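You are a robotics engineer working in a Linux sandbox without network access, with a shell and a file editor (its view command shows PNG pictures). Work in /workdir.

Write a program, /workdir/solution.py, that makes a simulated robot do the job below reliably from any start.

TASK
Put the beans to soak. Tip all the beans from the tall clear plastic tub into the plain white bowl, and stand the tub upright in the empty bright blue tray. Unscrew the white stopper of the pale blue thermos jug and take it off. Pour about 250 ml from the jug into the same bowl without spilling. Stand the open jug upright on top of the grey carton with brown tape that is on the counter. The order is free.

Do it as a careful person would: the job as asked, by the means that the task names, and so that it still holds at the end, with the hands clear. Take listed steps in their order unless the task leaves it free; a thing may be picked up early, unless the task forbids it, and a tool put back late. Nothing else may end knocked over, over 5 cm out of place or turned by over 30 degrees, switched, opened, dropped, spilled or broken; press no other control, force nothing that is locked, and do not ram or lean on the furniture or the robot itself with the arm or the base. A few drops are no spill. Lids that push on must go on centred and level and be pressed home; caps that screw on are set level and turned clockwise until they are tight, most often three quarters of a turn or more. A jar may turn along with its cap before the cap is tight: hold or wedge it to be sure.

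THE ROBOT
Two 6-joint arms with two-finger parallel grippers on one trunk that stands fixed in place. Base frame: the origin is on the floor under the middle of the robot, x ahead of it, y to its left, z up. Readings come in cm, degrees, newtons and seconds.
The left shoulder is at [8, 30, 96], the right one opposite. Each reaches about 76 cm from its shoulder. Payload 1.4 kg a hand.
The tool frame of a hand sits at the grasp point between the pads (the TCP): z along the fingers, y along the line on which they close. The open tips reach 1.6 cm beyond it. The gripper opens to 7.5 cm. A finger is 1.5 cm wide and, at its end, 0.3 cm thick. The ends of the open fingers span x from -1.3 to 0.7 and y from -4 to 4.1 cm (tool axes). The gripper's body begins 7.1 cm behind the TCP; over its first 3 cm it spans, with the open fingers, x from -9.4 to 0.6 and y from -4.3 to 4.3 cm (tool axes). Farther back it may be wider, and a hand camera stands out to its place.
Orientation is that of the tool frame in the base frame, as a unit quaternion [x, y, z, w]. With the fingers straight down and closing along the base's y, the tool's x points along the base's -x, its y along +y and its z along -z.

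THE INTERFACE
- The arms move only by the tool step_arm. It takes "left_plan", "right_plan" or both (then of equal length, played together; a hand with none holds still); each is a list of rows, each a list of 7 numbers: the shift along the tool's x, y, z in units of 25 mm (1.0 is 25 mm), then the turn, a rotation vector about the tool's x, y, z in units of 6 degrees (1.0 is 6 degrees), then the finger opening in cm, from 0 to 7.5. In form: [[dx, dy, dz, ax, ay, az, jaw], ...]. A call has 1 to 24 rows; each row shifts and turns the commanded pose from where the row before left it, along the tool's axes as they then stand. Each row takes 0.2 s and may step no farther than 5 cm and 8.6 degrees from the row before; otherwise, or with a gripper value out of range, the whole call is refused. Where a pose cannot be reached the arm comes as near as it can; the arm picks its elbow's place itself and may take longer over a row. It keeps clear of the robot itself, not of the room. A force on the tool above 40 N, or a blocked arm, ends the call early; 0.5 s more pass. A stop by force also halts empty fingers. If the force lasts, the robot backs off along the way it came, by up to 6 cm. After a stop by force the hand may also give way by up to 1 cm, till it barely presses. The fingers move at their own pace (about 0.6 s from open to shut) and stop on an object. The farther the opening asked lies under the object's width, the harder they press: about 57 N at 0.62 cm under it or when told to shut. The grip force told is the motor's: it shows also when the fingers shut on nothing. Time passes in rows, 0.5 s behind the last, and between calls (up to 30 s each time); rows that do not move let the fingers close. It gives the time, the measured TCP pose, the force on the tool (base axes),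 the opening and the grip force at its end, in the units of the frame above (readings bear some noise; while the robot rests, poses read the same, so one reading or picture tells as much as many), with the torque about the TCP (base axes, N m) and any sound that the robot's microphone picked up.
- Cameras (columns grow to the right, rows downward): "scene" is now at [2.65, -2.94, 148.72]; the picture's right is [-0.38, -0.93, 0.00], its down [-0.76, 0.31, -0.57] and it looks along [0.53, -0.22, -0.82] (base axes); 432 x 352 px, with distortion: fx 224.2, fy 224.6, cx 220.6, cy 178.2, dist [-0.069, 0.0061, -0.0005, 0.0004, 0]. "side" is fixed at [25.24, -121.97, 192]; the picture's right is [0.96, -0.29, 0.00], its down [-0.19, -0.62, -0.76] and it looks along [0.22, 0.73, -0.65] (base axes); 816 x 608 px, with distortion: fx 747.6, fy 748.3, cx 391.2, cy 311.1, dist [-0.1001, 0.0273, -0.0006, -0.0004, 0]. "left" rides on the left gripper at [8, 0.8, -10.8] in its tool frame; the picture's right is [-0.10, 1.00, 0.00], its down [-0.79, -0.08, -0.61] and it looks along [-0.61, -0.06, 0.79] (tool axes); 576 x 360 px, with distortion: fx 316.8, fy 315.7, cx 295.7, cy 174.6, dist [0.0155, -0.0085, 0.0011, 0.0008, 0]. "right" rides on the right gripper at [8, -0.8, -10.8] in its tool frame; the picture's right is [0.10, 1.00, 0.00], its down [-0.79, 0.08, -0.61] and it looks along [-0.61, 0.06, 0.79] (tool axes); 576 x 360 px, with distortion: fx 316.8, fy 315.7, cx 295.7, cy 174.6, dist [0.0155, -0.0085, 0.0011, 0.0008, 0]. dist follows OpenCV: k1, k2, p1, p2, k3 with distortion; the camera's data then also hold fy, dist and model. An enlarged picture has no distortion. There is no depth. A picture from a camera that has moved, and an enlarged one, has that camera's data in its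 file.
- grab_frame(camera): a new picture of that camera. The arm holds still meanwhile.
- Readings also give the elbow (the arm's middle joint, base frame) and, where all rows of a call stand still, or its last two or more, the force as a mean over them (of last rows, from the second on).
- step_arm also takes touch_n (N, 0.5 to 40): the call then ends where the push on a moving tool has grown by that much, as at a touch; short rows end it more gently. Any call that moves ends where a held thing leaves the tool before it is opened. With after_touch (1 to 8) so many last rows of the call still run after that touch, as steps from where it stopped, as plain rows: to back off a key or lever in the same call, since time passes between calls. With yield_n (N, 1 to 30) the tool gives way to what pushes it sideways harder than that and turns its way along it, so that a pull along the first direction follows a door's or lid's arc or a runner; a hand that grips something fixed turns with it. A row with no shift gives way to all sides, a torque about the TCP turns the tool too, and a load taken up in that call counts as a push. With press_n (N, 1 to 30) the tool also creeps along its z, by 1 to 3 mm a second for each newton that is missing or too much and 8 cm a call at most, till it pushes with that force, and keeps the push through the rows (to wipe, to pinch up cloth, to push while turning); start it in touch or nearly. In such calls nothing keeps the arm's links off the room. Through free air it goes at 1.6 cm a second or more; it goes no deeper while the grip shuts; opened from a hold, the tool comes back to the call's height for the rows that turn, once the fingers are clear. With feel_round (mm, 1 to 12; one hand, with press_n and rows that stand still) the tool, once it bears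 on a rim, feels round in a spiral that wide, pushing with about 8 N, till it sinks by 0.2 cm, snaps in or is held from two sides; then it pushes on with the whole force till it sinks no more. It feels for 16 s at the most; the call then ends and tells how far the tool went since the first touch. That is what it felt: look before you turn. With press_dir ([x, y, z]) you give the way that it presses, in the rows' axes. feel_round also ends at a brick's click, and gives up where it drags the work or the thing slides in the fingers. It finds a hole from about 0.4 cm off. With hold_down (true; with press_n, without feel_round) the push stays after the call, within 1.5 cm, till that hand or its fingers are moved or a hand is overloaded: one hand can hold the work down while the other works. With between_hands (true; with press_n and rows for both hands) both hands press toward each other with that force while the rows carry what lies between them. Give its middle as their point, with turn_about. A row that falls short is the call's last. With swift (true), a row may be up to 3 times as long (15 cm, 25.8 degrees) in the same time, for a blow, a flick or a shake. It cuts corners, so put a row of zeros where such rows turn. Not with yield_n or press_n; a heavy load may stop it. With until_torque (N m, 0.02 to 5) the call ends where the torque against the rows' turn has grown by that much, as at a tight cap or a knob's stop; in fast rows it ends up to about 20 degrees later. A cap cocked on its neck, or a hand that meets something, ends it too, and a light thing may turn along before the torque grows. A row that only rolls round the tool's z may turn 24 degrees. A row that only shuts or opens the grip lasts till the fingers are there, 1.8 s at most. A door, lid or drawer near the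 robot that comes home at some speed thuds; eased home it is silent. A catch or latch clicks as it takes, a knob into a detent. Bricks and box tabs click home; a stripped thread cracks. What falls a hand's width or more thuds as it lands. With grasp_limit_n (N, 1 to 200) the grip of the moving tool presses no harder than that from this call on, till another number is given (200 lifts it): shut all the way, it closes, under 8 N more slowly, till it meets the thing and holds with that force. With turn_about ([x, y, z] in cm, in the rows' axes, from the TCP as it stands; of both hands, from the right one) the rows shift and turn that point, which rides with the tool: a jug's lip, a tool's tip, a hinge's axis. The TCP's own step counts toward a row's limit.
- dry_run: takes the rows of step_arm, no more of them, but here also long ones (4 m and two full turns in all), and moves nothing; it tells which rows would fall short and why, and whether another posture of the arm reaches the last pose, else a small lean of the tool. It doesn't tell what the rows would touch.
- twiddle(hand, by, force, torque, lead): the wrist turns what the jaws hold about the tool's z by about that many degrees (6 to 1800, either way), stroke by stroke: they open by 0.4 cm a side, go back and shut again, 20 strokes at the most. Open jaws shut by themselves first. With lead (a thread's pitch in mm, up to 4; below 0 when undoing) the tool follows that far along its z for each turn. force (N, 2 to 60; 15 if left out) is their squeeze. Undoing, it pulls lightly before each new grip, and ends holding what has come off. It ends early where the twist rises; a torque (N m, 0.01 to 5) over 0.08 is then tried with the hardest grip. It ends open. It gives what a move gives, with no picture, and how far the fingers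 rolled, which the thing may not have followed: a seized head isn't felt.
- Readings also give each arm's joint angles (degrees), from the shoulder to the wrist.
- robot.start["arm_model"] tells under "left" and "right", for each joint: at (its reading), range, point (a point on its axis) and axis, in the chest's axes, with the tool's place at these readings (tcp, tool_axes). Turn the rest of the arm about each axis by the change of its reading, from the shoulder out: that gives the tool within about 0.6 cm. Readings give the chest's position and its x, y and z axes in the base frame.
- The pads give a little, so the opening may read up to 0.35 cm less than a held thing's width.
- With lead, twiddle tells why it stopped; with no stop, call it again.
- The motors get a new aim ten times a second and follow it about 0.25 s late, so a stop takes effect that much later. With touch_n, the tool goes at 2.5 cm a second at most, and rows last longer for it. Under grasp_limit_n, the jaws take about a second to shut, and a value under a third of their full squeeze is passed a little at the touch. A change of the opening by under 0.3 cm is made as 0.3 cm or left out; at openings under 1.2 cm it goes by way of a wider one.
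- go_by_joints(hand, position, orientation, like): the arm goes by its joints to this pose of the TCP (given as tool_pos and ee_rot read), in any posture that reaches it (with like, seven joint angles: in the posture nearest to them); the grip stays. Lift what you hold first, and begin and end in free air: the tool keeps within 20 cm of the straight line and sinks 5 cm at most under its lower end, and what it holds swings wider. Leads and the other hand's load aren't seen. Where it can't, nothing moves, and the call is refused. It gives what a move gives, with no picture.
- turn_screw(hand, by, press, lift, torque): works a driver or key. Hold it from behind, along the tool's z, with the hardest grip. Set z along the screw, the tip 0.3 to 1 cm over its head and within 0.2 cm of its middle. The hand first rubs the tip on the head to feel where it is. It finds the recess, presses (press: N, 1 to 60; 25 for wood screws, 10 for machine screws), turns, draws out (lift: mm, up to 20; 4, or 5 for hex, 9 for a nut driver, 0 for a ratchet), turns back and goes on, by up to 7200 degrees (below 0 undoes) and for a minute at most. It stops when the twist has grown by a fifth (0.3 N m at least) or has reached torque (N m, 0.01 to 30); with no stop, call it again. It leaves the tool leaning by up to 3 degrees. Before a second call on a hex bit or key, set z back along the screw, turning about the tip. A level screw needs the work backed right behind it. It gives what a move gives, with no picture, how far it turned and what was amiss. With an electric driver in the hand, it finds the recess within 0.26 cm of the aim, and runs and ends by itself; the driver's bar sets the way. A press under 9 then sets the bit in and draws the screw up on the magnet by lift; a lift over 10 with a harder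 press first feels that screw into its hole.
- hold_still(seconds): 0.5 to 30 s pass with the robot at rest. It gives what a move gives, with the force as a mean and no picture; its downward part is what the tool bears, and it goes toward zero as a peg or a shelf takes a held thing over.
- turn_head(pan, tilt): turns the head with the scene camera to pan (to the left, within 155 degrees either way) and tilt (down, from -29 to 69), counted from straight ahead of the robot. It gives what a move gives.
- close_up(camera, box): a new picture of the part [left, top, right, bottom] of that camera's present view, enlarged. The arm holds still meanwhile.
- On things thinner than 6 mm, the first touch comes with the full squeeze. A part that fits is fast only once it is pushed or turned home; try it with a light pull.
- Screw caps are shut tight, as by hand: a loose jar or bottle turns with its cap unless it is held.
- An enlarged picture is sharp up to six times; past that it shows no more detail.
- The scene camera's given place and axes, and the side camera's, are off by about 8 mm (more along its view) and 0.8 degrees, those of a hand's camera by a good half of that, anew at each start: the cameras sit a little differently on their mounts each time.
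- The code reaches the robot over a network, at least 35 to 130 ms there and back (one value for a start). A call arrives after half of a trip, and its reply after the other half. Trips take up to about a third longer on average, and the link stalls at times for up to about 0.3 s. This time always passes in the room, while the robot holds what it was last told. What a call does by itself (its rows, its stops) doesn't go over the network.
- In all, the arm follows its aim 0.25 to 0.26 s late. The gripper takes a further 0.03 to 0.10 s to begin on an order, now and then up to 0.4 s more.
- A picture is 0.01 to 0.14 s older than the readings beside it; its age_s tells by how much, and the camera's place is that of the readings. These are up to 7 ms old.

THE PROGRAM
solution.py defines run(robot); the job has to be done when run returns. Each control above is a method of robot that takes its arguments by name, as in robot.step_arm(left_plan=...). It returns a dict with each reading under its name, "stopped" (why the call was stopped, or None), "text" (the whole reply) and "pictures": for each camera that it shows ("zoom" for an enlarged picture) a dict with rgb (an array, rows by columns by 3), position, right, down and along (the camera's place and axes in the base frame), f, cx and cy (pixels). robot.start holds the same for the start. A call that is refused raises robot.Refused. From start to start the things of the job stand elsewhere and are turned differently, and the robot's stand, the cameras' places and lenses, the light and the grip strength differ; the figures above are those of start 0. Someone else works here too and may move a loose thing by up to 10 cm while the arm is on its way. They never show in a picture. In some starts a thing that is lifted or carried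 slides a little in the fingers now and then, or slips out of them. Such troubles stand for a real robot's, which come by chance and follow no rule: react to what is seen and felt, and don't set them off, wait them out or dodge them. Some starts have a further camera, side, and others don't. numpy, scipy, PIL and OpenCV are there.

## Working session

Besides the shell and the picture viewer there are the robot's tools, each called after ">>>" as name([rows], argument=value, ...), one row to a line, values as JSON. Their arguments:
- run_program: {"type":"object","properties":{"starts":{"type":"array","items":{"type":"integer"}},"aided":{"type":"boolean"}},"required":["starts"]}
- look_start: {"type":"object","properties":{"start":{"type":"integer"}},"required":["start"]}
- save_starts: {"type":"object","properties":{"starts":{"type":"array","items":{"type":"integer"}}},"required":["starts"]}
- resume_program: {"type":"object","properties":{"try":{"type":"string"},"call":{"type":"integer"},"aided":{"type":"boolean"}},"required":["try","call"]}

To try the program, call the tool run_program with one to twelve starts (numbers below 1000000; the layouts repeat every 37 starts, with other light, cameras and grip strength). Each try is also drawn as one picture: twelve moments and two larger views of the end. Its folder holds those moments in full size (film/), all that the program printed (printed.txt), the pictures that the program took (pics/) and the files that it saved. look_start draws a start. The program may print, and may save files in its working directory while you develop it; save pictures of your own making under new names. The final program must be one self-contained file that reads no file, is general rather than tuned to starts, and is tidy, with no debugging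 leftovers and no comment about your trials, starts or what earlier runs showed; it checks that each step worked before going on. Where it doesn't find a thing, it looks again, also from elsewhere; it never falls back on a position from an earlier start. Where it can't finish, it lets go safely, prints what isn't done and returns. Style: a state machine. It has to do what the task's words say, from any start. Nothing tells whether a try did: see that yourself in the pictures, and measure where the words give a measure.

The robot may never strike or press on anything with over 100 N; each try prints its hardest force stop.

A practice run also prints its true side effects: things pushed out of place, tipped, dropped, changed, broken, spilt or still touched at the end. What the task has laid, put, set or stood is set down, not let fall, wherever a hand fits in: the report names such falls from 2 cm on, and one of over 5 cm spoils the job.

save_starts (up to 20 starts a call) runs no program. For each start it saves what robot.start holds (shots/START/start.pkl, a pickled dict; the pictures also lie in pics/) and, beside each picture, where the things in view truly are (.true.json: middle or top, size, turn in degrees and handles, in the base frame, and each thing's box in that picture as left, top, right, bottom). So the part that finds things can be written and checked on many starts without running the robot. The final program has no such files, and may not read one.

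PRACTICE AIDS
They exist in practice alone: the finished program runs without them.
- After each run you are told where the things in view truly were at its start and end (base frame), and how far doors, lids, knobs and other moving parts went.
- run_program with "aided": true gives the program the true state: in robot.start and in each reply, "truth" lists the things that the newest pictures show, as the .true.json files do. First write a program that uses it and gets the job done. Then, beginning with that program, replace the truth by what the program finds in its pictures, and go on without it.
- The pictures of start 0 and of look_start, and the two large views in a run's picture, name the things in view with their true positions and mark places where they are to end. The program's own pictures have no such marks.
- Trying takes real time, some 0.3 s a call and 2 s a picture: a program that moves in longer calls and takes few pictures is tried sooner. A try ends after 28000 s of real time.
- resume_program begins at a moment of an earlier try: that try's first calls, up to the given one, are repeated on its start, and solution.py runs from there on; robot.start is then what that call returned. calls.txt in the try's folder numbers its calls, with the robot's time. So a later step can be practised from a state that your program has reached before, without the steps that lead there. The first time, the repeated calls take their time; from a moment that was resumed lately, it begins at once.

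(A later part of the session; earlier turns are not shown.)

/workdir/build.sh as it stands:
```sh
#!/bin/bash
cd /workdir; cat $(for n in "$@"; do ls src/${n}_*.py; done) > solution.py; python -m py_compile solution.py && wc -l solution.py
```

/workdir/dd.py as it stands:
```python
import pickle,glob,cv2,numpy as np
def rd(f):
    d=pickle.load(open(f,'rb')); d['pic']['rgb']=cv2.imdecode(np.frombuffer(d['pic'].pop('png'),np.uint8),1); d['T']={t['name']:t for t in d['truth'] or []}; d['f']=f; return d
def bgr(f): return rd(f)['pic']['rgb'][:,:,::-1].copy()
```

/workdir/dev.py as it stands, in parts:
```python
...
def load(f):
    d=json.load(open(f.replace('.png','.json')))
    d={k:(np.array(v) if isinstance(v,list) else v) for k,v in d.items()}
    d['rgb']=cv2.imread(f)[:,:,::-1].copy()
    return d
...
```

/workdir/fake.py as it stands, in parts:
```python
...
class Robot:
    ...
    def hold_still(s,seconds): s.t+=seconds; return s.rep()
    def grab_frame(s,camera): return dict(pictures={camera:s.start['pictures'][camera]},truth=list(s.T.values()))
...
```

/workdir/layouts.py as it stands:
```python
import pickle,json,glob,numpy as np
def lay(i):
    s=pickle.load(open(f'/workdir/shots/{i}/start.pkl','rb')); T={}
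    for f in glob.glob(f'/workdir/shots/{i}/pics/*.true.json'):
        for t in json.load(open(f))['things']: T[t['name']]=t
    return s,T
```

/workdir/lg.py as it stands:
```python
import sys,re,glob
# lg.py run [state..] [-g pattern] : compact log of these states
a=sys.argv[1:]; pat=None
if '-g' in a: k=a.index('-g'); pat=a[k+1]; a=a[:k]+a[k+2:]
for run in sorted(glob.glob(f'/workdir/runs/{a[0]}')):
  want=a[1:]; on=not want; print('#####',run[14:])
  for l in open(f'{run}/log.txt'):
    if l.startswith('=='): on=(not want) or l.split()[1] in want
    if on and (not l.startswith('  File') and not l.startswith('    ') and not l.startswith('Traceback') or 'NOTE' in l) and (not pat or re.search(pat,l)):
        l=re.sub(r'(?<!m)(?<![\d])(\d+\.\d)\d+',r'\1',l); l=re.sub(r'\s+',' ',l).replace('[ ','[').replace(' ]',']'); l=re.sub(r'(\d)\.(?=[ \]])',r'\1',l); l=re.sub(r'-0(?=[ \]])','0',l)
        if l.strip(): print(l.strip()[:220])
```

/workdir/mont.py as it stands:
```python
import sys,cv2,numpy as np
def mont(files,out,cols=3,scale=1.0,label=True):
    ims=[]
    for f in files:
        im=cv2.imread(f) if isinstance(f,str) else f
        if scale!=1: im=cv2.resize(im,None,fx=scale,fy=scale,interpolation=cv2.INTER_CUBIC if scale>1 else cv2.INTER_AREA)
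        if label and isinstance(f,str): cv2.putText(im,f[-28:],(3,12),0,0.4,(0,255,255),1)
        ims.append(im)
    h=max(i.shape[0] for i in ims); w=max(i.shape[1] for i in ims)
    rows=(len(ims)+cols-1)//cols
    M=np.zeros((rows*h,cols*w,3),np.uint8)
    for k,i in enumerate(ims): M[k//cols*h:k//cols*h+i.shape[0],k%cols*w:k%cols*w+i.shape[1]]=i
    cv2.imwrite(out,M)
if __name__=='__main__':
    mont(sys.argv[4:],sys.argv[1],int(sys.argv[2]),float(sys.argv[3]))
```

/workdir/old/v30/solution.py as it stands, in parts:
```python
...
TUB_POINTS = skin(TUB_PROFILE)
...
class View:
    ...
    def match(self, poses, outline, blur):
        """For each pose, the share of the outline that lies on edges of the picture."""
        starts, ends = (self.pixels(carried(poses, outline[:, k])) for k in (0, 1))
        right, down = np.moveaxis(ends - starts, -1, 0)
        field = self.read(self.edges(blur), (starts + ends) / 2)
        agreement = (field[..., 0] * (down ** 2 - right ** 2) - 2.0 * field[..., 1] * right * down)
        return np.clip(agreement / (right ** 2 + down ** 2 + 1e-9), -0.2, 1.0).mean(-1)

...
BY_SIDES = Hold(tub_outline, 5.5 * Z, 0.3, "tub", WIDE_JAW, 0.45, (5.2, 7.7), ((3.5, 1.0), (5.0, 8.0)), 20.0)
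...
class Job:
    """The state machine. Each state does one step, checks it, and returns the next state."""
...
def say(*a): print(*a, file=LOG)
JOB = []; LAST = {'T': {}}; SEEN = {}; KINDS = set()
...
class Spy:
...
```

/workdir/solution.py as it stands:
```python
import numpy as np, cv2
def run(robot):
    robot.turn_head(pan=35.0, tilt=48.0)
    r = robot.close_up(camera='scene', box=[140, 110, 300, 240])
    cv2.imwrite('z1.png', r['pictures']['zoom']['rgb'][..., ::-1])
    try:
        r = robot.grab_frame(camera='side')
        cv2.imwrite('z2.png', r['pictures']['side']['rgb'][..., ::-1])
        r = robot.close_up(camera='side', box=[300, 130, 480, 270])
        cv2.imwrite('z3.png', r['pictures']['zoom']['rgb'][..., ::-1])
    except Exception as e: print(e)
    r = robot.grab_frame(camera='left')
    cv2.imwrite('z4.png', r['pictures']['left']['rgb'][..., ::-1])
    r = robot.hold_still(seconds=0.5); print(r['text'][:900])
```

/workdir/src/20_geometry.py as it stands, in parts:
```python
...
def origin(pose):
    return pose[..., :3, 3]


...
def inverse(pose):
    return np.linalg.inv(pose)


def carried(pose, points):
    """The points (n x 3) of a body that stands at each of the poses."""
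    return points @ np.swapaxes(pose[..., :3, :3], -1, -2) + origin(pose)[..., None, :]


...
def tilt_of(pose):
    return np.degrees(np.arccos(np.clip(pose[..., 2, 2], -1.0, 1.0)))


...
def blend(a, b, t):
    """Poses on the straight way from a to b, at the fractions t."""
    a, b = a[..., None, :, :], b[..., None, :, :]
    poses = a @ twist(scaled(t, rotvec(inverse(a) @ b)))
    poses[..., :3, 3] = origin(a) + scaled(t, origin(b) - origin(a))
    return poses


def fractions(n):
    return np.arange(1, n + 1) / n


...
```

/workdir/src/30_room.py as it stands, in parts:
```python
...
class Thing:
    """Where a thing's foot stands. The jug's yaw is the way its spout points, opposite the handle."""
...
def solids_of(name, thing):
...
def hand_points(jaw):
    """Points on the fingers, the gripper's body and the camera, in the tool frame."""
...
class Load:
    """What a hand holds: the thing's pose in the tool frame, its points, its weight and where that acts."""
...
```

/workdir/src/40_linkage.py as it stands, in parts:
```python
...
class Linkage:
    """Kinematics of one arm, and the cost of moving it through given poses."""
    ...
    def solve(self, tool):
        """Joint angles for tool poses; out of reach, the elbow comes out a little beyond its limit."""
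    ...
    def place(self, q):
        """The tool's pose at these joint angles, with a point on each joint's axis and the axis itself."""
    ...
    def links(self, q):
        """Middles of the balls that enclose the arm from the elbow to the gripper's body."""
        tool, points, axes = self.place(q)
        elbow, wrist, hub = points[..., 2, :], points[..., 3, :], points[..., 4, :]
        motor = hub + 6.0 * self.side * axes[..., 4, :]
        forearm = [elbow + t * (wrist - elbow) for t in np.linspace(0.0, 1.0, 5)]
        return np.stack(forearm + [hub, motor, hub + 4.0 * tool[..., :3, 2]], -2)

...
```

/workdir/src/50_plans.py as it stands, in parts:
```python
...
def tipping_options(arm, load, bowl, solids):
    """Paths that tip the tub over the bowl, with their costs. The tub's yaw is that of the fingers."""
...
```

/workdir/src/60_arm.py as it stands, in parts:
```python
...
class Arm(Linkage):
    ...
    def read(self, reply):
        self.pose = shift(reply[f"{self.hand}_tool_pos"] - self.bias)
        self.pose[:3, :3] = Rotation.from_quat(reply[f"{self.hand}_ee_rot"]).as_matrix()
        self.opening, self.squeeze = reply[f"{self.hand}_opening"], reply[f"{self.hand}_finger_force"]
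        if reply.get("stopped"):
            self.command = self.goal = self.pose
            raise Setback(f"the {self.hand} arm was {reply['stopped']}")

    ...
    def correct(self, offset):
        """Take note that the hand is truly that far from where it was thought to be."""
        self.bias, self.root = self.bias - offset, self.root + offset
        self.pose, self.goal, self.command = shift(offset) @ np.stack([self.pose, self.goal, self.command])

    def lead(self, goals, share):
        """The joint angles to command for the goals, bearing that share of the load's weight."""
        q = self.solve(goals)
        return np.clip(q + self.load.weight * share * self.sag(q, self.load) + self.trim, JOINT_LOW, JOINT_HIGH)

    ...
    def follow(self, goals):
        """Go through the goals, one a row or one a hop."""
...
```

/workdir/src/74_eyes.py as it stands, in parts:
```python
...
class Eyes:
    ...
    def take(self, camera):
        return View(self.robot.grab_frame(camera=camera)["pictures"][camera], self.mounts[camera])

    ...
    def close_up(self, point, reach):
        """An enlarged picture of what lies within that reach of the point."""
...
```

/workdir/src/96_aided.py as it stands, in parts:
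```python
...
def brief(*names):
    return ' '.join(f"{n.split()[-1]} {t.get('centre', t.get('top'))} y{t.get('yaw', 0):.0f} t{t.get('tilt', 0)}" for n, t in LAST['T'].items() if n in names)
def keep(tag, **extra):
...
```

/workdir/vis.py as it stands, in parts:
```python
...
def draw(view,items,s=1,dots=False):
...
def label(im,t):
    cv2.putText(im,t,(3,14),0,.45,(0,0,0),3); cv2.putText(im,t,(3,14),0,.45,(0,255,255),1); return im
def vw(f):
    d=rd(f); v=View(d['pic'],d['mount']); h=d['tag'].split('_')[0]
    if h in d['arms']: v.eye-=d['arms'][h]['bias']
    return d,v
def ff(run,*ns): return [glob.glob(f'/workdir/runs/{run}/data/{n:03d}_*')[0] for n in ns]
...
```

```bash
cd /workdir; cat > /tmp/a.py <<'E'
exec(open('vis.py').read())
run='030_start91'
d,v=vw(ff(run,232)[0]); a=d['arms']['right']
th={n:Thing(*t) for n,t in d['things'].items()}
arm=Linkage('right'); load=Load('tub',inverse(a['pose'])@d['seen'],TUB_POINTS,1.5,(0,0,3.))
solids=[s for n,t in th.items() for s in solids_of(n,t)]+d['clutter']
paths,costs=tipping_options(arm,load,th['bowl'],solids)
p=paths[np.argmin(costs)]; b=solids_of('bowl',th['bowl'])
print(th['bowl'],costs.min())
for t,tool in zip(TUB_TILTS,p):
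    tub=tool@load.pose
    print(t,origin(tool),'z',tool[:3,2],'x',tool[:3,0],'lip low',carried(tub,TUB_POINTS)[:,2].min().round(1),'gap tub',gap(carried(tub,TUB_POINTS),b).min().round(1),'hand',gap(carried(tool,hand_points(7.5)),b).min().round(1),'links',(gap(arm.links(arm.solve(tool)),b).min()-3.5).round(1),arm.solve(tool).round())
E
python /tmp/a.py; python lg.py '0[23]0_*' tip_beans -g 'follow' | awk '/####/{printf "\n%s ",$2;next}{ $1="";$2="";$3="";$4="";$5="";$6="";$7="";$8="";printf "%s |",$0}' | sed 's/W [0-9.]* //g; s/ F [0-9]*//g; s/  */ /g'
```

```text
Thing(at=array([ 51.19, -24.92,  85.  ]), yaw=156.19533948700158) 0.643370624434836
35.0 [ 50.64 -18.43 103.34] z [ 0.49 -0.36 -0.8 ] x [-0.29  0.8  -0.53] lip low 95.8 gap tub 2.3 hand 7.0 links 18.8 [ 20.  25.  66.  67. 120.  78.]
45.0 [ 50.63 -18.33 102.85] z [ 0.47 -0.21 -0.86] x [-0.3   0.88 -0.38] lip low 95.8 gap tub 2.3 hand 6.3 links 18.3 [ 17.  22.  70.  63. 110.  79.]
55.0 [ 50.64 -18.39 101.64] z [ 0.45 -0.06 -0.89] x [-0.3   0.93 -0.22] lip low 95.2 gap tub 2.3 hand 4.9 links 16.8 [13. 20. 76. 58. 99. 80.]
65.0 [ 50.66 -18.6  100.34] z [ 0.44  0.09 -0.9 ] x [-0.31  0.95 -0.05] lip low 94.8 gap tub 2.3 hand 3.6 links 14.9 [ 8. 19. 82. 52. 88. 80.]
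75.0 [ 50.7  -18.95  99.76] z [ 0.42  0.25 -0.87] x [-0.3   0.94  0.12] lip low 95.2 gap tub 2.3 hand 2.9 links 13.2 [ 4. 19. 86. 49. 78. 81.]
85.0 [ 50.76 -19.44  99.28] z [ 0.4   0.39 -0.83] x [-0.3   0.91  0.29] lip low 95.9 gap tub 2.5 hand 2.3 links 11.4 [-0. 20. 89. 45. 67. 82.]
95.0 [ 50.82 -20.05  99.51] z [ 0.39  0.53 -0.75] x [-0.29  0.85  0.45] lip low 95.8 gap tub 2.3 hand 2.5 links 10.0 [-4. 22. 91. 43. 56. 83.]
105.0 [ 50.9  -20.77 100.04] z [ 0.37  0.65 -0.66] x [-0.28  0.76  0.59] lip low 95.8 gap tub 2.3 hand 3.2 links 8.7 [-7. 24. 92. 41. 46. 84.]
115.0 [ 50.99 -21.56 100.57] z [ 0.36  0.76 -0.54] x [-0.27  0.64  0.72] lip low 95.9 gap tub 2.4 hand 2.3 links 7.2 [-10.  26.  93.  39.  36.  86.]
125.0 [ 51.09 -22.41 102.31] z [ 0.35  0.84 -0.41] x [-0.26  0.51  0.82] lip low 97.4 gap tub 3.9 hand 2.3 links 6.9 [-12.  28.  92.  38.  26.  89.]
135.0 [ 51.19 -23.29 103.85] z [ 0.34  0.9  -0.27] x [-0.24  0.36  0.9 ] lip low 98.8 gap tub 5.3 hand 2.3 links 6.4 [-14.  29.  94.  33.  17.  95.]

020_start0 err [-0.3 -0.2 0.6] [0 0 0] op 7.0 | err [-0.3 -0.2 0.8] [0 -1 0] op 7.0 | err [0 0 0.1] [0 0 0] op 7.0 |
020_start1 err [-0.2 0.1 1.3] [0 -3 1] op 7.2 | err [-0.4 0.1 1.1] [0 -3 1] op 7.2 | err [0 -0.2 0.6] [1 -1 0] op 7.2 |
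020_start11 err [0 0.1 0.6] [1 -1 0] op 7.0 | err [0 0.1 0.7] [1 0 0] op 7.0 | err [0.1 0 -1.2] [0 2 0] op 7.0 |
020_start14 err [-0.4 -0.1 1.3] [1 -2 0] op 7.3 | err [-0.2 0 1.6] [1 -2 0] op 7.3 | err [0 -0.1 0.8] [2 0 0] op 7.3 |
020_start2 err [-0.1 -0.3 0.4] [0 0 0] op 7.2 | err [-0.2 -0.1 0.4] [-1 0 0] op 7.1 | err [-0.1 0.1 0] [0 0 0] op 7.0 |
020_start21 err [0 0 0.6] [0 0 0] op 7.2 | err [0.1 0 0.7] [0 -1 0] op 7.2 | err [0 -0.2 -0.1] [1 0 0] op 7.2 |
020_start29 err [0 -0.1 0.4] [0 0 0] op 7.1 | err [0.1 -0.1 0.2] [-1 0 0] op 7.1 | err [-0.1 -0.1 -0.3] [-1 1 0] op 7.1 |
020_start3 err [0 -0.2 0.4] [-1 0 0] op 7.0 | err [0 -0.2 0.5] [0 0 -1] op 7.0 | err [0 0.1 0.1] [0 0 0] op 7.0 |
020_start4 err [-0.3 -0.1 1] [1 -2 0] op 7.2 | err [-0.2 -0.2 1.1] [1 -2 0] op 7.2 | err [-0.3 0 0.4] [-1 -1 0] op 7.2 |
020_start5 err [-0.1 -0.2 0.7] [0 -1 0] op 7.1 | err [-0.1 -0.3 0.8] [0 -1 -1] op 7.1 | err [-0.1 0.1 -0.8] [-1 1 0] op 7.1 |
020_start7 err [-0.1 -0.2 0.5] [0 -1 0] op 7.1 | err [-0.2 -0.2 0.8] [0 -1 -1] op 7.1 | err [0 0.1 0.2] [0 0 0] op 7.1 |
020_start8 err [-0.2 0.2 0.4] [0 -1 0] op 7.0 | err [-0.2 0.2 0.6] [0 -1 0] op 7.0 | err [-0.1 0 0] [0 0 0] op 7.0 |
030_start106 err [-0.4 0 1.6] [0 -2 -1] op 7.0 | err [-0.4 0.1 1.5] [0 -2 -1] op 7.0 | err [-0.1 0.3 1.2] [-1 -1 0] op 7.0 |
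030_start110 err [0 0.3 0.9] [0 -1 0] op 7.1 | err [-0.1 0.2 0.9] [0 -1 0] op 7.1 | err [-0.1 0.1 0.1] [1 0 0] op 7.1 |
030_start80 err [0 0 0.9] [0 -1 0] op 7.1 | err [-0.2 0.2 0.7] [0 -1 1] op 7.1 | err [-0.1 -0.2 0.1] [0 0 0] op 7.1 |
030_start83 
030_start84 
030_start86 err [-0.2 0.2 0.4] [0 0 0] op 7.1 | err [-0.3 0.3 0.5] [0 0 0] op 7.1 | err [-0.2 0 -0.1] [0 0 0] op 7.1 |
030_start87 err [-0.1 -0.1 0.9] [0 -2 -1] op 7.2 | err [-0.2 -0.2 0.9] [0 -2 0] op 7.2 | err [-0.1 0.1 0.1] [-1 0 0] op 7.2 |
030_start89 err [-0.2 0 1.4] [0 -2 0] op 7.2 | err [-0.1 0.2 1.2] [1 -2 1] op 7.2 | err [0 -0.1 0.6] [1 -1 0] op 7.2 |
030_start90 err [0.1 -0.1 0.4] [1 0 0] op 7.1 | err [0 0 0.5] [1 0 0] op 7.1 | err [0.1 0 -0.2] [1 0 0] op 7.1 |
030_start91 err [-0.3 0.1 0.7] [-1 -2 0] op 7.2 | err [-0.5 0.2 1.3] [0 -2 1] op 7.2 | err [0.1 1.4 1.3] [4 -3 1] op 7.2 | err [1.1 -0.1 -0.7] [2 6 -1] op 7.1 | err [1.1 0.2 -0.6] [3 6 0] op 7.0 | err [-5.7 -1.8 -11.5] [31 -50 -3] op 7.0 |
030_start92 err [0 -0.2 1] [1 -1 0] op 7.2 | err [0 -0.2 0.7] [1 -1 -1] op 7.2 | err [-0.1 0.1 0.1] [0 0 0] op 7.2 |
030_start93 err [-0.1 -0.1 0.7] [1 -1 0] op 7.2 | err [0 -0.2 0.1] [1 0 0] op 7.2 | err [0.3 -0.1 -1.4] [0 2 0] op 7.2 |
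```

```bash
cd /workdir; python mkexp.py 030_start91 234 tip_beans 2>&1 | tail -1; python - <<'E'
exec(open('vis.py').read())
run='030_start91'
d,v=vw(ff(run,232)[0]); a=d['arms']['right']; d2=rd(ff(run,234)[0])
th={n:Thing(*t) for n,t in d['things'].items()}
arm=Linkage('right'); load=Load('tub',inverse(a['pose'])@d['seen'],TUB_POINTS,1.5,(0,0,3.))
solids=[s for n,t in th.items() for s in solids_of(n,t)]+d['clutter']
paths,costs=tipping_options(arm,load,th['bowl'],solids)
path=paths[np.argmin(costs)]@load.pose
lp=d2['arms']['right']['load']; tools=path@inverse(lp)
open('src/97_exp.py','w').write(f'''
def run(robot):
    spy = Spy(robot)
    robot.start['pictures'] = robot.grab_frame(camera='scene')['pictures']
    r = robot.hold_still(seconds=0.5)
    for k in r:
        if k != 'pictures': robot.start[k] = r[k]
    job = Job(spy); JOB.append(job); job.holder, job.turner = job.arms
    arm = job.arms[1]; arm.correct(-np.array({a['bias'].round(2).tolist()}))
    arm.jaw = 0.0; arm.hold = BY_SIDES; arm.load = Load('tub', np.array({lp.round(5).tolist()}), TUB_POINTS, 1.5, (0., 0., 3.))
    tools = np.array({tools.round(5).tolist()})
    way = blend(tools[:-1], tools[1:], fractions(6)).reshape(-1, 4, 4)
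    arm.goal = way[23]; arm.command = arm.place(arm.lead(arm.goal, 1.0))[0]
    def look(tag):
        job.eyes.close_up(np.array([51., -24., 95.]), 20.0); keep('head_' + tag); T = brief('bean tub', 'noodle bowl')
        job.eyes.take('right'); keep('right_' + tag)
        say(tag, T, 'hand', origin(arm.pose), 'tilt', tilt_of(arm.held))
    look('a')
    for k in range(24, 60, 6):
        arm.follow(way[k:k + 6]); look(f'w{{k}}')
    arm.follow(tools[[-2, -2, -1, -1, -1] * 3]); look('shake')
    arm.load.weight = 0.3
    back = blend(tools[:0:-1], tools[-2::-1], fractions(2)).reshape(-1, 4, 4)
    for k in range(0, 20, 4):
        arm.follow(back[k:k + 4]); look(f'b{{k}}')
''')
E
./build.sh 10 20 30 40 50 60 70 72 74 80 95 96 97
```

```text
1999 solution.py
```

>>> resume_program(try="030_start91", call=719, aided=true)

```text
start 91: the program ran to its end; ended at 790 s after 40 calls; force stops 0; side effects: bean tub is still touched; picture: runs/032_start91/film.png
truly, at the start (base frame, cm): bean tub middle [45.0, -43.6, 90.5], turned 33.0 degrees; noodle bowl middle [51.3, -24.3, 89.2], turned 90.0 degrees; blue tray top [78.8, -17.4, 85.3], turned 95.0 degrees; thermos jug middle [53.3, 8.9, 97.1], turned -91.0 degrees; spare straw carton middle [78.6, 10.6, 89.5], turned -172.0 degrees; stock drawer middle [50.6, 12.7, 70.4], slid to 0.0 (shut 0.0, open 33.0); tool drawer middle [50.6, -43.8, 70.4], slid to 0.0 (shut 0.0, open 33.0); thermos stopper middle [53.4, 11.9, 109.3], turned -91.0 degrees; kettle switch middle [61.6, -50.2, 88.8], turned to 0.0 degrees (shut 0.0, open 14.0); sponge middle [62.0, 63.0, 86.6]; kettle middle [71.5, -51.3, 96.4], turned -110.0 degrees; kettle base middle [72.6, -48.3, 86.1], turned -110.0 degrees
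truly, at the end (base frame, cm): bean tub middle [51.3, -19.1, 102.3], turned 13.0 degrees; noodle bowl middle [51.3, -24.3, 89.2], turned 90.0 degrees; blue tray top [78.8, -17.4, 85.3], turned 95.0 degrees; thermos jug middle [69.8, 13.0, 106.1], turned 119.0 degrees; spare straw carton middle [78.6, 10.6, 89.5], turned -171.0 degrees; thermos stopper middle [36.0, -6.6, 87.3], turned -80.0 degrees; blue tray middle [78.8, -17.4, 88.7], turned 95.0 degrees; kettle switch middle [61.6, -50.2, 88.8], turned to 0.0 degrees (shut 0.0, open 14.0); kettle lid middle [72.5, -48.7, 106.5], turned to -0.0 degrees (shut 0.0, open 82.0); kettle middle [71.5, -51.3, 96.4], turned -110.0 degrees; kettle base middle [72.6, -48.3, 86.1], turned -110.0 degrees; tool drawer middle [50.6, -43.8, 70.4], slid to 0.0 (shut 0.0, open 33.0); large preserved egg middle [48.8, 80.4, 92.5], turned -95.0 degrees; wiping cloth middle [38.1, 91.6, 86.5], its own corners [[35.0, 88.1, 85.3], [29.4, 96.3, 86.4], [40.9, 103.8, 86.6], [39.4, 84.0, 87.4]], 48% lying open
truly, parts that move: stock drawer slides from 0 (shut) to 330 (open) mm: 0 at the start, 0 to 0 on the way, 0 at the end; tool drawer slides from 0 (shut) to 330 (open) mm: 0 at the start, 0 to 0 on the way, 0 at the end; kettle switch turns from 0 (shut) to 14 (open) degrees: 0 at the start, 0 to 0 on the way, 0 at the end; kettle lid turns from 0 (shut) to 82 (open) degrees: -0 at the start, -0 to -0 on the way, -0 at the end
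```

```bash
cd /workdir; cat runs/032_start91/log.txt | cut -c1-200 | grep -v NOTE; cat > /tmp/a.py <<'E'
exec(open('vis.py').read())
fs=sorted(glob.glob('runs/032_start91/data/*'))
H=[];R=[]
for f in fs:
    d,v=vw(f); im=draw(v,[],1); n=f.split('/')[-1]
    if 'head' in n: H.append(label(cv2.resize(im,(320,320)),n))
    else: R.append(label(cv2.resize(im,(320,200)),n))
k=[0,2,4,5,6,7,8,9,10,11,12,12]
cv2.imwrite('/tmp/o.png',np.vstack([np.hstack([H[i] for i in k[:6]]),np.hstack([R[i] for i in k[:6]]),np.hstack([H[i] for i in k[6:]]),np.hstack([R[i] for i in k[6:]])]))
E
python /tmp/a.py
```

```text
a tub [50.6, -17.3, 98.8] y3 t61 bowl [51.3, -24.3, 89.2] y90 t0 hand [ 50.2 -18.7 100. ] tilt 74.50308066510406
 [3 763] r follow at [ 50.2 -19.3  99.9] err [-0.2  0.   0.5] [-0. -1.  0.] W 1.5 op 7.3 F 17
w24 tub [50.6, -17.6, 98.9] y2 t71 bowl [51.3, -24.3, 89.2] y90 t0 hand [ 50.2 -19.3  99.9] tilt 84.43750529225541
 [6 765] r follow at [ 50.2 -19.9 100.3] err [-0.3  0.1  0.7] [-0. -1.  0.] W 1.5 op 7.3 F 16
w30 tub [50.7, -17.9, 99.5] y-1 t80 bowl [51.3, -24.3, 89.2] y90 t0 hand [ 50.2 -19.9 100.3] tilt 94.57354990996224
 [9 768] r follow at [ 50.4 -20.6 101. ] err [-0.2  0.1  0.8] [-1. -1.  0.] W 1.5 op 7.3 F 18
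w36 tub [51.4, -18.6, 99.7] y-6 t81 bowl [51.3, -24.3, 89.2] y90 t0 hand [ 50.4 -20.6 101. ] tilt 104.05393649837043
 [12 770] r follow at [ 50.5 -21.4 101.5] err [-0.2  0.1  0.8] [-1. -2.  0.] W 1.5 op 7.26 F 17
w42 tub [51.5, -19.1, 100.5] y-7 t91 bowl [51.3, -24.3, 89.2] y90 t0 hand [ 50.5 -21.4 101.5] tilt 113.87353171547021
 [15 772] r follow at [ 50.5 -22.3 103.2] err [-0.3  0.1  0.7] [-1. -1.  0.] W 1.5 op 7.26 F 18
w48 tub [51.6, -19.7, 102.6] y-8 t101 bowl [51.3, -24.3, 89.2] y90 t0 hand [ 50.5 -22.3 103.2] tilt 123.9865203791239
 [18 775] r follow at [ 50.5 -23.1 104.7] err [-0.4  0.2  0.7] [ 0. -1.  1.] W 1.5 op 7.26 F 17
w54 tub [51.6, -20.4, 104.5] y-8 t111 bowl [51.3, -24.3, 89.2] y90 t0 hand [ 50.5 -23.1 104.7] tilt 134.93016658118816
 [21 780] r follow at [ 50.5 -23.2 105.2] err [-0.4  0.2  1.2] [ 0. -2.  1.] W 1.5 op 7.23 F 18
shake tub [51.6, -20.4, 105.0] y-7 t112 bowl [51.3, -24.3, 89.2] y90 t0 hand [ 50.5 -23.2 105.2] tilt 135.19042463037871
 [24 782] r follow at [ 50.6 -21.6 100.7] err [-0.  -0.1 -0. ] [ 1. -0.  0.] W 0.3 op 7.23 F 18
b0 tub [51.7, -19.5, 99.7] y-7 t93 bowl [51.3, -24.3, 89.2] y90 t0 hand [ 50.6 -21.6 100.7] tilt 115.9269988957794
 [27 783] r follow at [ 50.3 -20.   99.5] err [-0.2 -0.  -0.2] [ 1. -0.  0.] W 0.3 op 7.23 F 17
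b4 tub [51.3, -18.4, 97.9] y-5 t73 bowl [51.3, -24.3, 89.2] y90 t0 hand [ 50.3 -20.   99.5] tilt 96.08871359586232
 [30 785] r follow at [ 50.3 -18.1 100.5] err [-0.1  0.7  0.7] [ 3. -1.  1.] W 0.3 op 7.23 F 18
b8 tub [51.3, -16.9, 98.7] y0 t56 bowl [51.3, -24.3, 89.2] y90 t0 hand [ 50.3 -18.1 100.5] tilt 77.59546320651302
 [33 787] r follow at [ 50.2 -18.3 102.3] err [-0.1 -0.   0.7] [ 1. -1. -0.] W 0.3 op 7.23 F 18
b12 tub [51.3, -18.2, 100.5] y4 t35 bowl [51.3, -24.3, 89.2] y90 t0 hand [ 50.2 -18.3 102.3] tilt 55.87839112997706
 [36 789] r follow at [ 50.1 -18.3 103.9] err [-0.2 -0.   0.6] [ 1. -1.  0.] W 0.3 op 7.14 F 16
b16 tub [51.3, -19.1, 102.3] y13 t18 bowl [51.3, -24.3, 89.2] y90 t0 hand [ 50.1 -18.3 103.9] tilt 35.764250202367435
```

View /tmp/o.png

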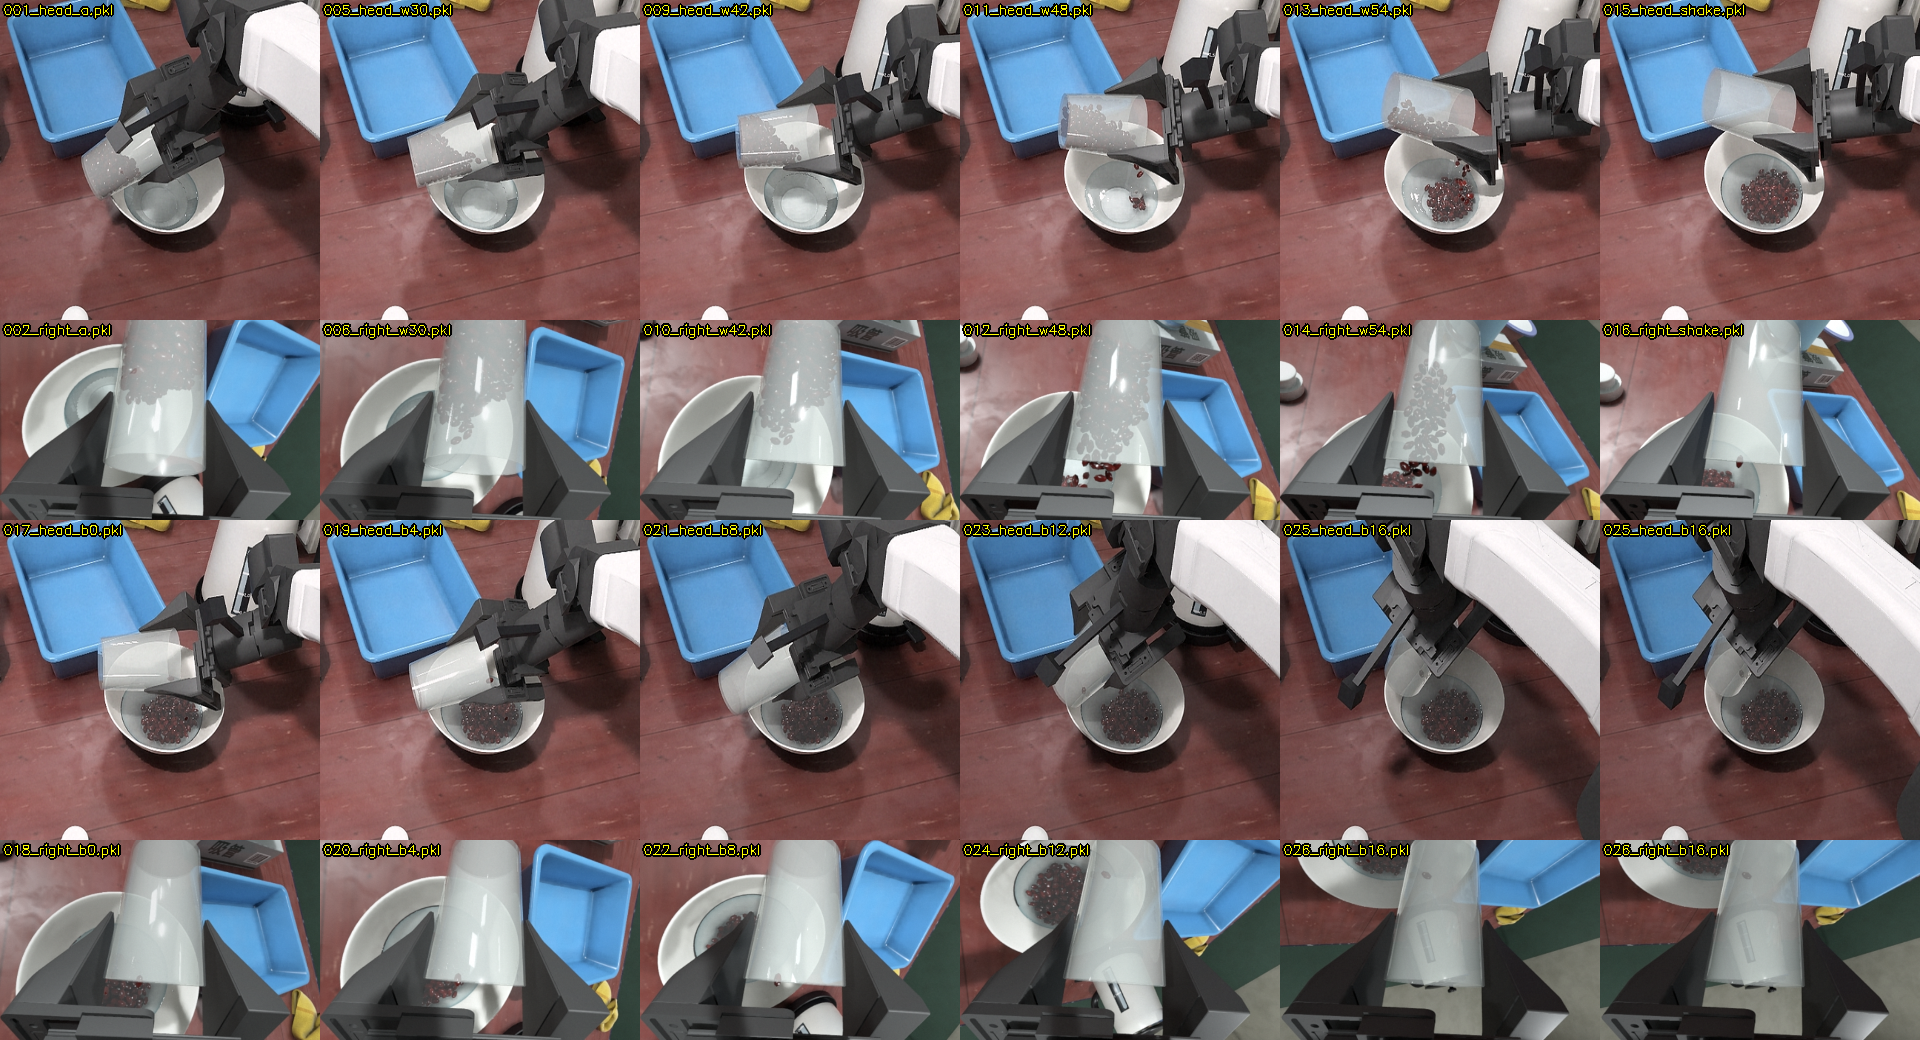

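```bash
cd /workdir; cat > /tmp/a.py <<'E'
exec(open('vis.py').read())
import re
for run in sorted(glob.glob('runs/0[23]0_*')):
    L=open(run+'/log.txt').read().split('\n'); s=''; out=[]
    for l in L:
        if l.startswith('=='): s=l.split()[1]
        m=re.match(r'\s+#(\d+) sight tub',l)
        if m and s in('tip_beans','check_beans','place_tub'):
            d=rd(ff(run[5:],int(m[1]))[0]); T={t['name']:t for t in d['truth']}; h=d['tag'].split('_')[0]; a=d['arms'][h]
            if not out: pitch=np.degrees(-np.arcsin(a['pose'][2,2])); first=a['load']
            if 'bean tub' in T: out.append(f"{s[:3]} {T['bean tub']['tilt']-tilt_of(a['pose']@first):+.0f}/{tilt_of(d['seen'])-tilt_of(a['pose']@first):+.0f}")
    if out: print(run[5:],f'pitch {pitch:.0f} op {a["opening"]}',' | '.join(out))
E
python /tmp/a.py; grep -l "grasp_limit" old/*/* 2>/dev/null | head -3; grep -h -o "TUB_SQUEEZE.*\|BY_SIDES = .*" old/*/* runs/0*/solution.py 2>/dev/null | sort | uniq -c | head -20; grep -h "grasp_limit\|set_jaw(0.0, " runs/00*/solution.py | sort | uniq -c | head -20
```

```text
020_start0 pitch 24 op 7.08 tip +1/+0 | tip -1/-2 | che +1/+1 | pla +1/+2
020_start1 pitch 25 op 7.2 tip -0/+1 | tip -2/-4 | che +2/+4 | pla -0/+2
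020_start11 pitch 23 op 7.04 tip +0/+2 | tip -1/-4 | che +10/+11 | pla +8/+10
020_start14 pitch 23 op 7.31 tip +2/+1 | tip +1/-3 | che +8/+7 | pla +9/+6
020_start2 pitch 24 op 7.05 tip +1/+3 | tip -1/+1 | che +2/+1 | pla -1/-0
020_start21 pitch 24 op 7.22 tip -0/-1 | tip -1/-2 | che +2/+2 | pla +2/+2
020_start29 pitch 23 op 7.18 tip +0/+2 | tip -6/-3 | che -2/+1 | pla +1/+5
020_start3 pitch 24 op 7.25 tip +2/+2 | tip -14/-9
020_start4 pitch 23 op 7.26 tip -1/+3 | tip +1/-1 | che +3/+4 | pla +4/+3
020_start5 pitch 23 op 7.19 tip +0/+4 | tip -7/-6 | che +4/+3 | pla +8/+10
020_start7 pitch 24 op 7.16 tip +0/+1 | tip -3/-2 | che +2/+4 | pla +0/+4
020_start8 pitch 23 op 7.07 tip +0/+1 | tip -1/-1 | che -4/+1 | pla -3/+0 | pla -3/+0
030_start106 pitch 23 op 7.07 tip +0/+2 | tip -2/-3 | che +5/+6 | pla +8/+9
030_start110 pitch 23 op 7.1 tip +0/+3 | tip -1/-0 | che +2/+2 | pla +3/+2
030_start80 pitch 24 op 7.13 tip +0/+2 | tip -7/-8 | che +8/+8 | pla +6/+8
030_start83 pitch 24 op 7.29 tip -0/+3
030_start86 pitch 24 op 7.1 tip -0/+0 | tip -2/-1 | che +6/+6 | pla +5/+7
030_start87 pitch 23 op 7.21 tip +0/+3 | tip -4/-1 | che +13/+11 | pla +14/+14
030_start89 pitch 24 op 7.23 tip -0/+4 | tip -4/-5 | che +12/+11 | pla +11/+10
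030_start90 pitch 23 op 7.15 tip -0/+2 | tip -1/-1 | che +8/+6 | pla +4/+6
030_start91 pitch 24 op 7.07 tip +0/+1 | tip -3/-1 | che +18/+7 | tip +18/+8 | tip -26/-18 | che +16/+8 | pla +29/+20
030_start92 pitch 24 op 7.06 tip +0/+4 | tip -3/-4 | che +8/+12 | pla +9/+11
030_start93 pitch 23 op 7.2 tip -0/+4 | tip -2/-4 | che +8/+9 | pla +8/+8
old/v19/60_arm.py
old/v20/60_arm.py
old/v30/solution.py
     25 BY_SIDES = Hold(tub_outline, 5.5 * Z, 0.3, "tub", WIDE_JAW, (5.2, 7.7), (6.0, 3.0), 20.0)
     18 BY_SIDES = Hold(tub_outline, 5.5 * Z, 0.3, "tub", WIDE_JAW, 0.45, (5.2, 7.7), ((3.5, 1.0), (5.0, 8.0)), 20.0)
```

```bash
cd /workdir; cat > /tmp/a.py <<'E'
import glob,re
for run in sorted(glob.glob('runs/0[23]0_*')):
    L=open(run+'/log.txt').read().split('\n'); out=[]
    for l in L:
        m=re.match(r'\s+#(\d+) water_in (\d+) m(\S+) tilt (\S+)/(\S+)',l)
        if m and (int(m[2]) or 0): out.append(f"{m[4]}:{m[2]}")
    print(run[5:],' '.join(out))
print()
for run in sorted(glob.glob('runs/0[23]*')):
    try: L=open(run+'/log.txt').read().split('\n')
    except: continue
    grp=[]
    for l in L+['']:
        m=re.match(r'\s+#(\d+) inspect held_jug m(\S+) .*? t(\S+) guess .* t(\S+)$',l)
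        if m: grp.append((m[1],float(m[2]),float(m[3]),m[4]))
        else:
            if len(grp)>=6:
                for k in range(0,len(grp)-5,6):
                    g=grp[k:k+6]; b=max(g[1:],key=lambda x:x[1]); print(run[5:],'#'+g[0][0],'stay',g[0][1],g[0][2],'alt',b[1],b[2],'true tilt',b[3], '<<' if b[1]-0.04>g[0][1] else '')
            grp=[]
E
python /tmp/a.py
```

```text
020_start0 56.3:5 67.0:5 74.0:5 79.6:5 83.2:5 85.5:5 87.0:5 88.3:5 89.6:5 90.9:5 92.2:28 93.2:70 94.2:113 94.6:154 95.0:201 95.4:236 95.8:280 60.0:296
020_start1 79.6:5 83.2:5 85.5:5 87.0:5 88.3:5 89.6:5 90.9:8 92.2:40 93.2:65 94.2:100 95.2:132 95.6:169 96.0:188 96.4:197 96.8:218 97.2:232 97.6:246 98.0:260 60.0:285
020_start11 92.2:34 93.2:55 94.2:83 95.2:119 95.6:154 96.0:180 96.4:205 96.8:223 97.2:236 97.6:260 60.0:290
020_start14 60.0:6 67.0:6 74.0:6 79.6:6 83.2:6 85.5:6 87.0:6 88.3:6 89.6:6 90.9:6 92.2:6 93.5:6 94.8:6 96.1:6 60.0:6 60.0:6 67.0:6 74.0:6 79.6:6 83.2:6 85.5:6 87.0:6 88.3:6 89.6:6 90.9:6 92.2:6 93.5:6 94.8:6 60.0:5 56.5:6 67.0:6 74.0:6 79.6:6 83.2:6 85.5:6 87.0:6 88.3:6 89.6:6 90.9:6 92.2:6 93.5:6 94.8:6 96.1:6 97.4:6 101.3:6 102.6:6 103.9:6 105.2:6 106.5:6 107.8:6 109.1:6 110.4:5 60.0:5 60.0:5 67.0:5 74.0:5 79.6:5 83.2:5 85.5:5 87.0:5 88.3:5 89.6:5 90.9:5 92.2:5 93.5:5 94.8:5 96.1:5 97.4:5 98.7:5 100.0:5 101.3:5 102.6:5 103.9:5 105.2:5 106.5:5 107.8:5 109.1:5 110.4:5 60.0:5 60.0:5 67.0:5 74.0:5 79.6:5 83.2:5 85.5:5 87.0:5 88.3:5 89.6:5 90.9:5 92.2:5 93.5:5 94.8:5 96.1:5 97.4:5 98.7:5 100.0:5 101.3:5 102.6:5 103.9:5 105.2:5 106.5:5 107.8:5 109.1:5 110.4:5 60.0:5 60.0:5 67.0:5 74.0:5 79.6:5 83.2:5 85.5:5 87.0:5 88.3:5 89.6:5 90.9:5 92.2:5 93.5:5 94.8:5 96.1:5 97.4:5 98.7:5 100.0:5 101.3:5 102.6:5 103.9:5 105.2:5 106.5:5 107.8:5 109.1:5 110.4:5 60.0:5 60.0:5 67.0:5 74.0:5 79.6:5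 83.2:5 85.5:5 87.0:5 88.3:5 89.6:5 90.9:5 92.2:5 93.5:5 94.8:5 96.1:5 97.4:5 98.7:5 100.0:5 101.3:5 102.6:5 103.9:5 105.2:5 106.5:5 107.8:5 109.1:5 110.4:5 60.0:5
020_start2 88.3:5 89.6:12 90.9:40 91.9:78 92.9:113 93.3:150 93.7:180 94.1:205 94.5:227 94.9:246 95.3:260 60.0:280
020_start21 
020_start29 58.5:5 67.0:5 74.0:5 79.6:5 83.2:5 85.5:5 87.0:5 88.3:5 89.6:5 90.9:5 92.2:5 93.5:6 94.8:21 96.1:49 97.1:78 98.1:110 99.1:150 99.5:176 99.9:205 100.3:223 100.7:246 101.1:255 60.0:290
020_start3 56.3:6 67.0:6 74.0:6 79.6:6 89.6:6 90.9:23 92.2:49 93.2:83 94.2:113 94.6:154 95.0:180 95.4:201 95.8:223 96.2:241 96.6:260 60.0:285
020_start4 56.2:5 67.0:5 74.0:5 85.5:5 87.0:5 88.3:6 89.6:27 90.6:46 91.6:78 92.6:116 93.0:150 93.4:173 93.8:201 94.2:218 94.6:241 95.0:260 60.0:270
020_start5 89.6:5 90.9:18 92.2:46 93.2:83 94.2:132 94.6:176 95.0:214 95.4:241 95.8:275 60.0:301
020_start7 
020_start8 55.4:5 93.5:5 94.8:23 96.1:60 97.1:107 98.1:169 98.5:227 98.9:275 60.0:301
030_start106 92.2:9 93.5:32 94.5:65 95.5:103 96.5:129 96.9:165 97.3:193 97.7:210 98.1:232 60.0:250
030_start110 85.5:5 87.0:5 88.3:5 89.6:5 90.9:5 92.2:5 93.5:5 94.8:25 95.8:44 96.8:73 97.8:107 98.8:139 99.2:165 99.6:193 100.0:214 100.4:236 60.0:265
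030_start80 89.6:9 90.9:32 91.9:70 92.9:110 93.9:150 94.3:180 94.7:214 60.0:241
030_start83 80.2:5 83.2:6 85.5:5 87.0:5 88.3:5 89.6:5 90.9:6 92.2:6 93.5:6 94.8:9 96.1:36 97.1:55 98.1:86 99.1:122 99.5:161 99.9:180 100.3:201 100.7:223 101.1:232 101.5:246 60.0:280
030_start84 
030_start86 90.9:5 92.2:18 93.5:44 94.5:83 95.5:122 95.9:157 96.3:184 96.7:210 97.1:227 97.5:246 60.0:270
030_start87 90.9:5 92.2:5 93.5:40 94.5:65 95.5:110 96.5:146 96.9:176 97.3:201 97.7:227 60.0:250
030_start89 74.0:6 83.8:8 92.2:9 93.5:27 94.5:55 95.5:89 96.5:119 96.9:146 97.3:180 97.7:205 98.1:227 60.0:250
030_start90 89.6:9 90.9:32 91.9:68 92.9:103 93.9:146 94.3:176 94.7:214 60.0:241
030_start91 92.2:8 93.5:6 94.8:28 95.8:46 96.8:81 97.8:113 98.2:150 98.6:161 99.0:197 99.4:205 99.8:236 60.0:246
030_start92 89.6:6 92.2:46 93.2:75 94.2:116 94.6:154 95.0:193 95.4:214 95.8:236 60.0:265
030_start93 85.5:6 87.0:6 88.3:6 89.6:8 90.9:8 92.2:8 93.5:13 94.8:42 95.8:81 96.8:107 97.8:143 98.2:184 98.6:210 99.0:223 99.4:246 60.0:275

026_start14 #4 stay 0.29 5.6 alt 0.71 21.6 true tilt 22 <<
028_start14 #11 stay 0.4 2.6 alt 0.65 24.5 true tilt 25 <<
028_start14 #18 stay 0.36 31.3 alt 0.63 62.0 true tilt 64 <<
029_start14 #4 stay 0.52 36.3 alt 0.57 32.2 true tilt 39 <<
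030_start106 #93 stay 0.54 59.7 alt 0.53 60.1 true tilt 60 
030_start106 #104 stay 0.54 81.5 alt 0.3 83.9 true tilt 80 
030_start110 #175 stay 0.5 54.4 alt 0.4 55.8 true tilt 55 
030_start110 #186 stay 0.52 80.3 alt 0.5 81.9 true tilt 79 
030_start110 #211 stay 0.48 58.1 alt 0.43 58.8 true tilt 58 
030_start83 #75 stay 0.51 62.1 alt 0.45 67.9 true tilt 61 
030_start83 #86 stay 0.49 80.5 alt 0.42 79.1 true tilt 79 
030_start86 #83 stay 0.48 83.2 alt 0.48 83.4 true tilt 82 
030_start87 #78 stay 0.54 60.0 alt 0.53 58.0 true tilt 60 
030_start87 #89 stay 0.48 80.6 alt 0.47 80.5 true tilt 79 
030_start89 #104 stay 0.54 83.7 alt 0.33 77.8 true tilt 82 
030_start89 #127 stay 0.55 58.0 alt 0.53 59.0 true tilt 58 
030_start91 #132 stay 0.42 80.5 alt 0.46 75.1 true tilt 81 <<
030_start91 #138 stay 0.5 68.8 alt 0.49 75.4 true tilt 81 
030_start91 #144 stay 0.32 79.1 alt 0.79 1.4 true tilt 0 <<
030_start91 #181 stay 0.47 80.8 alt 0.45 81.1 true tilt 80 
030_start93 #85 stay 0.45 83.2 alt 0.34 73.2 true tilt 81 
```

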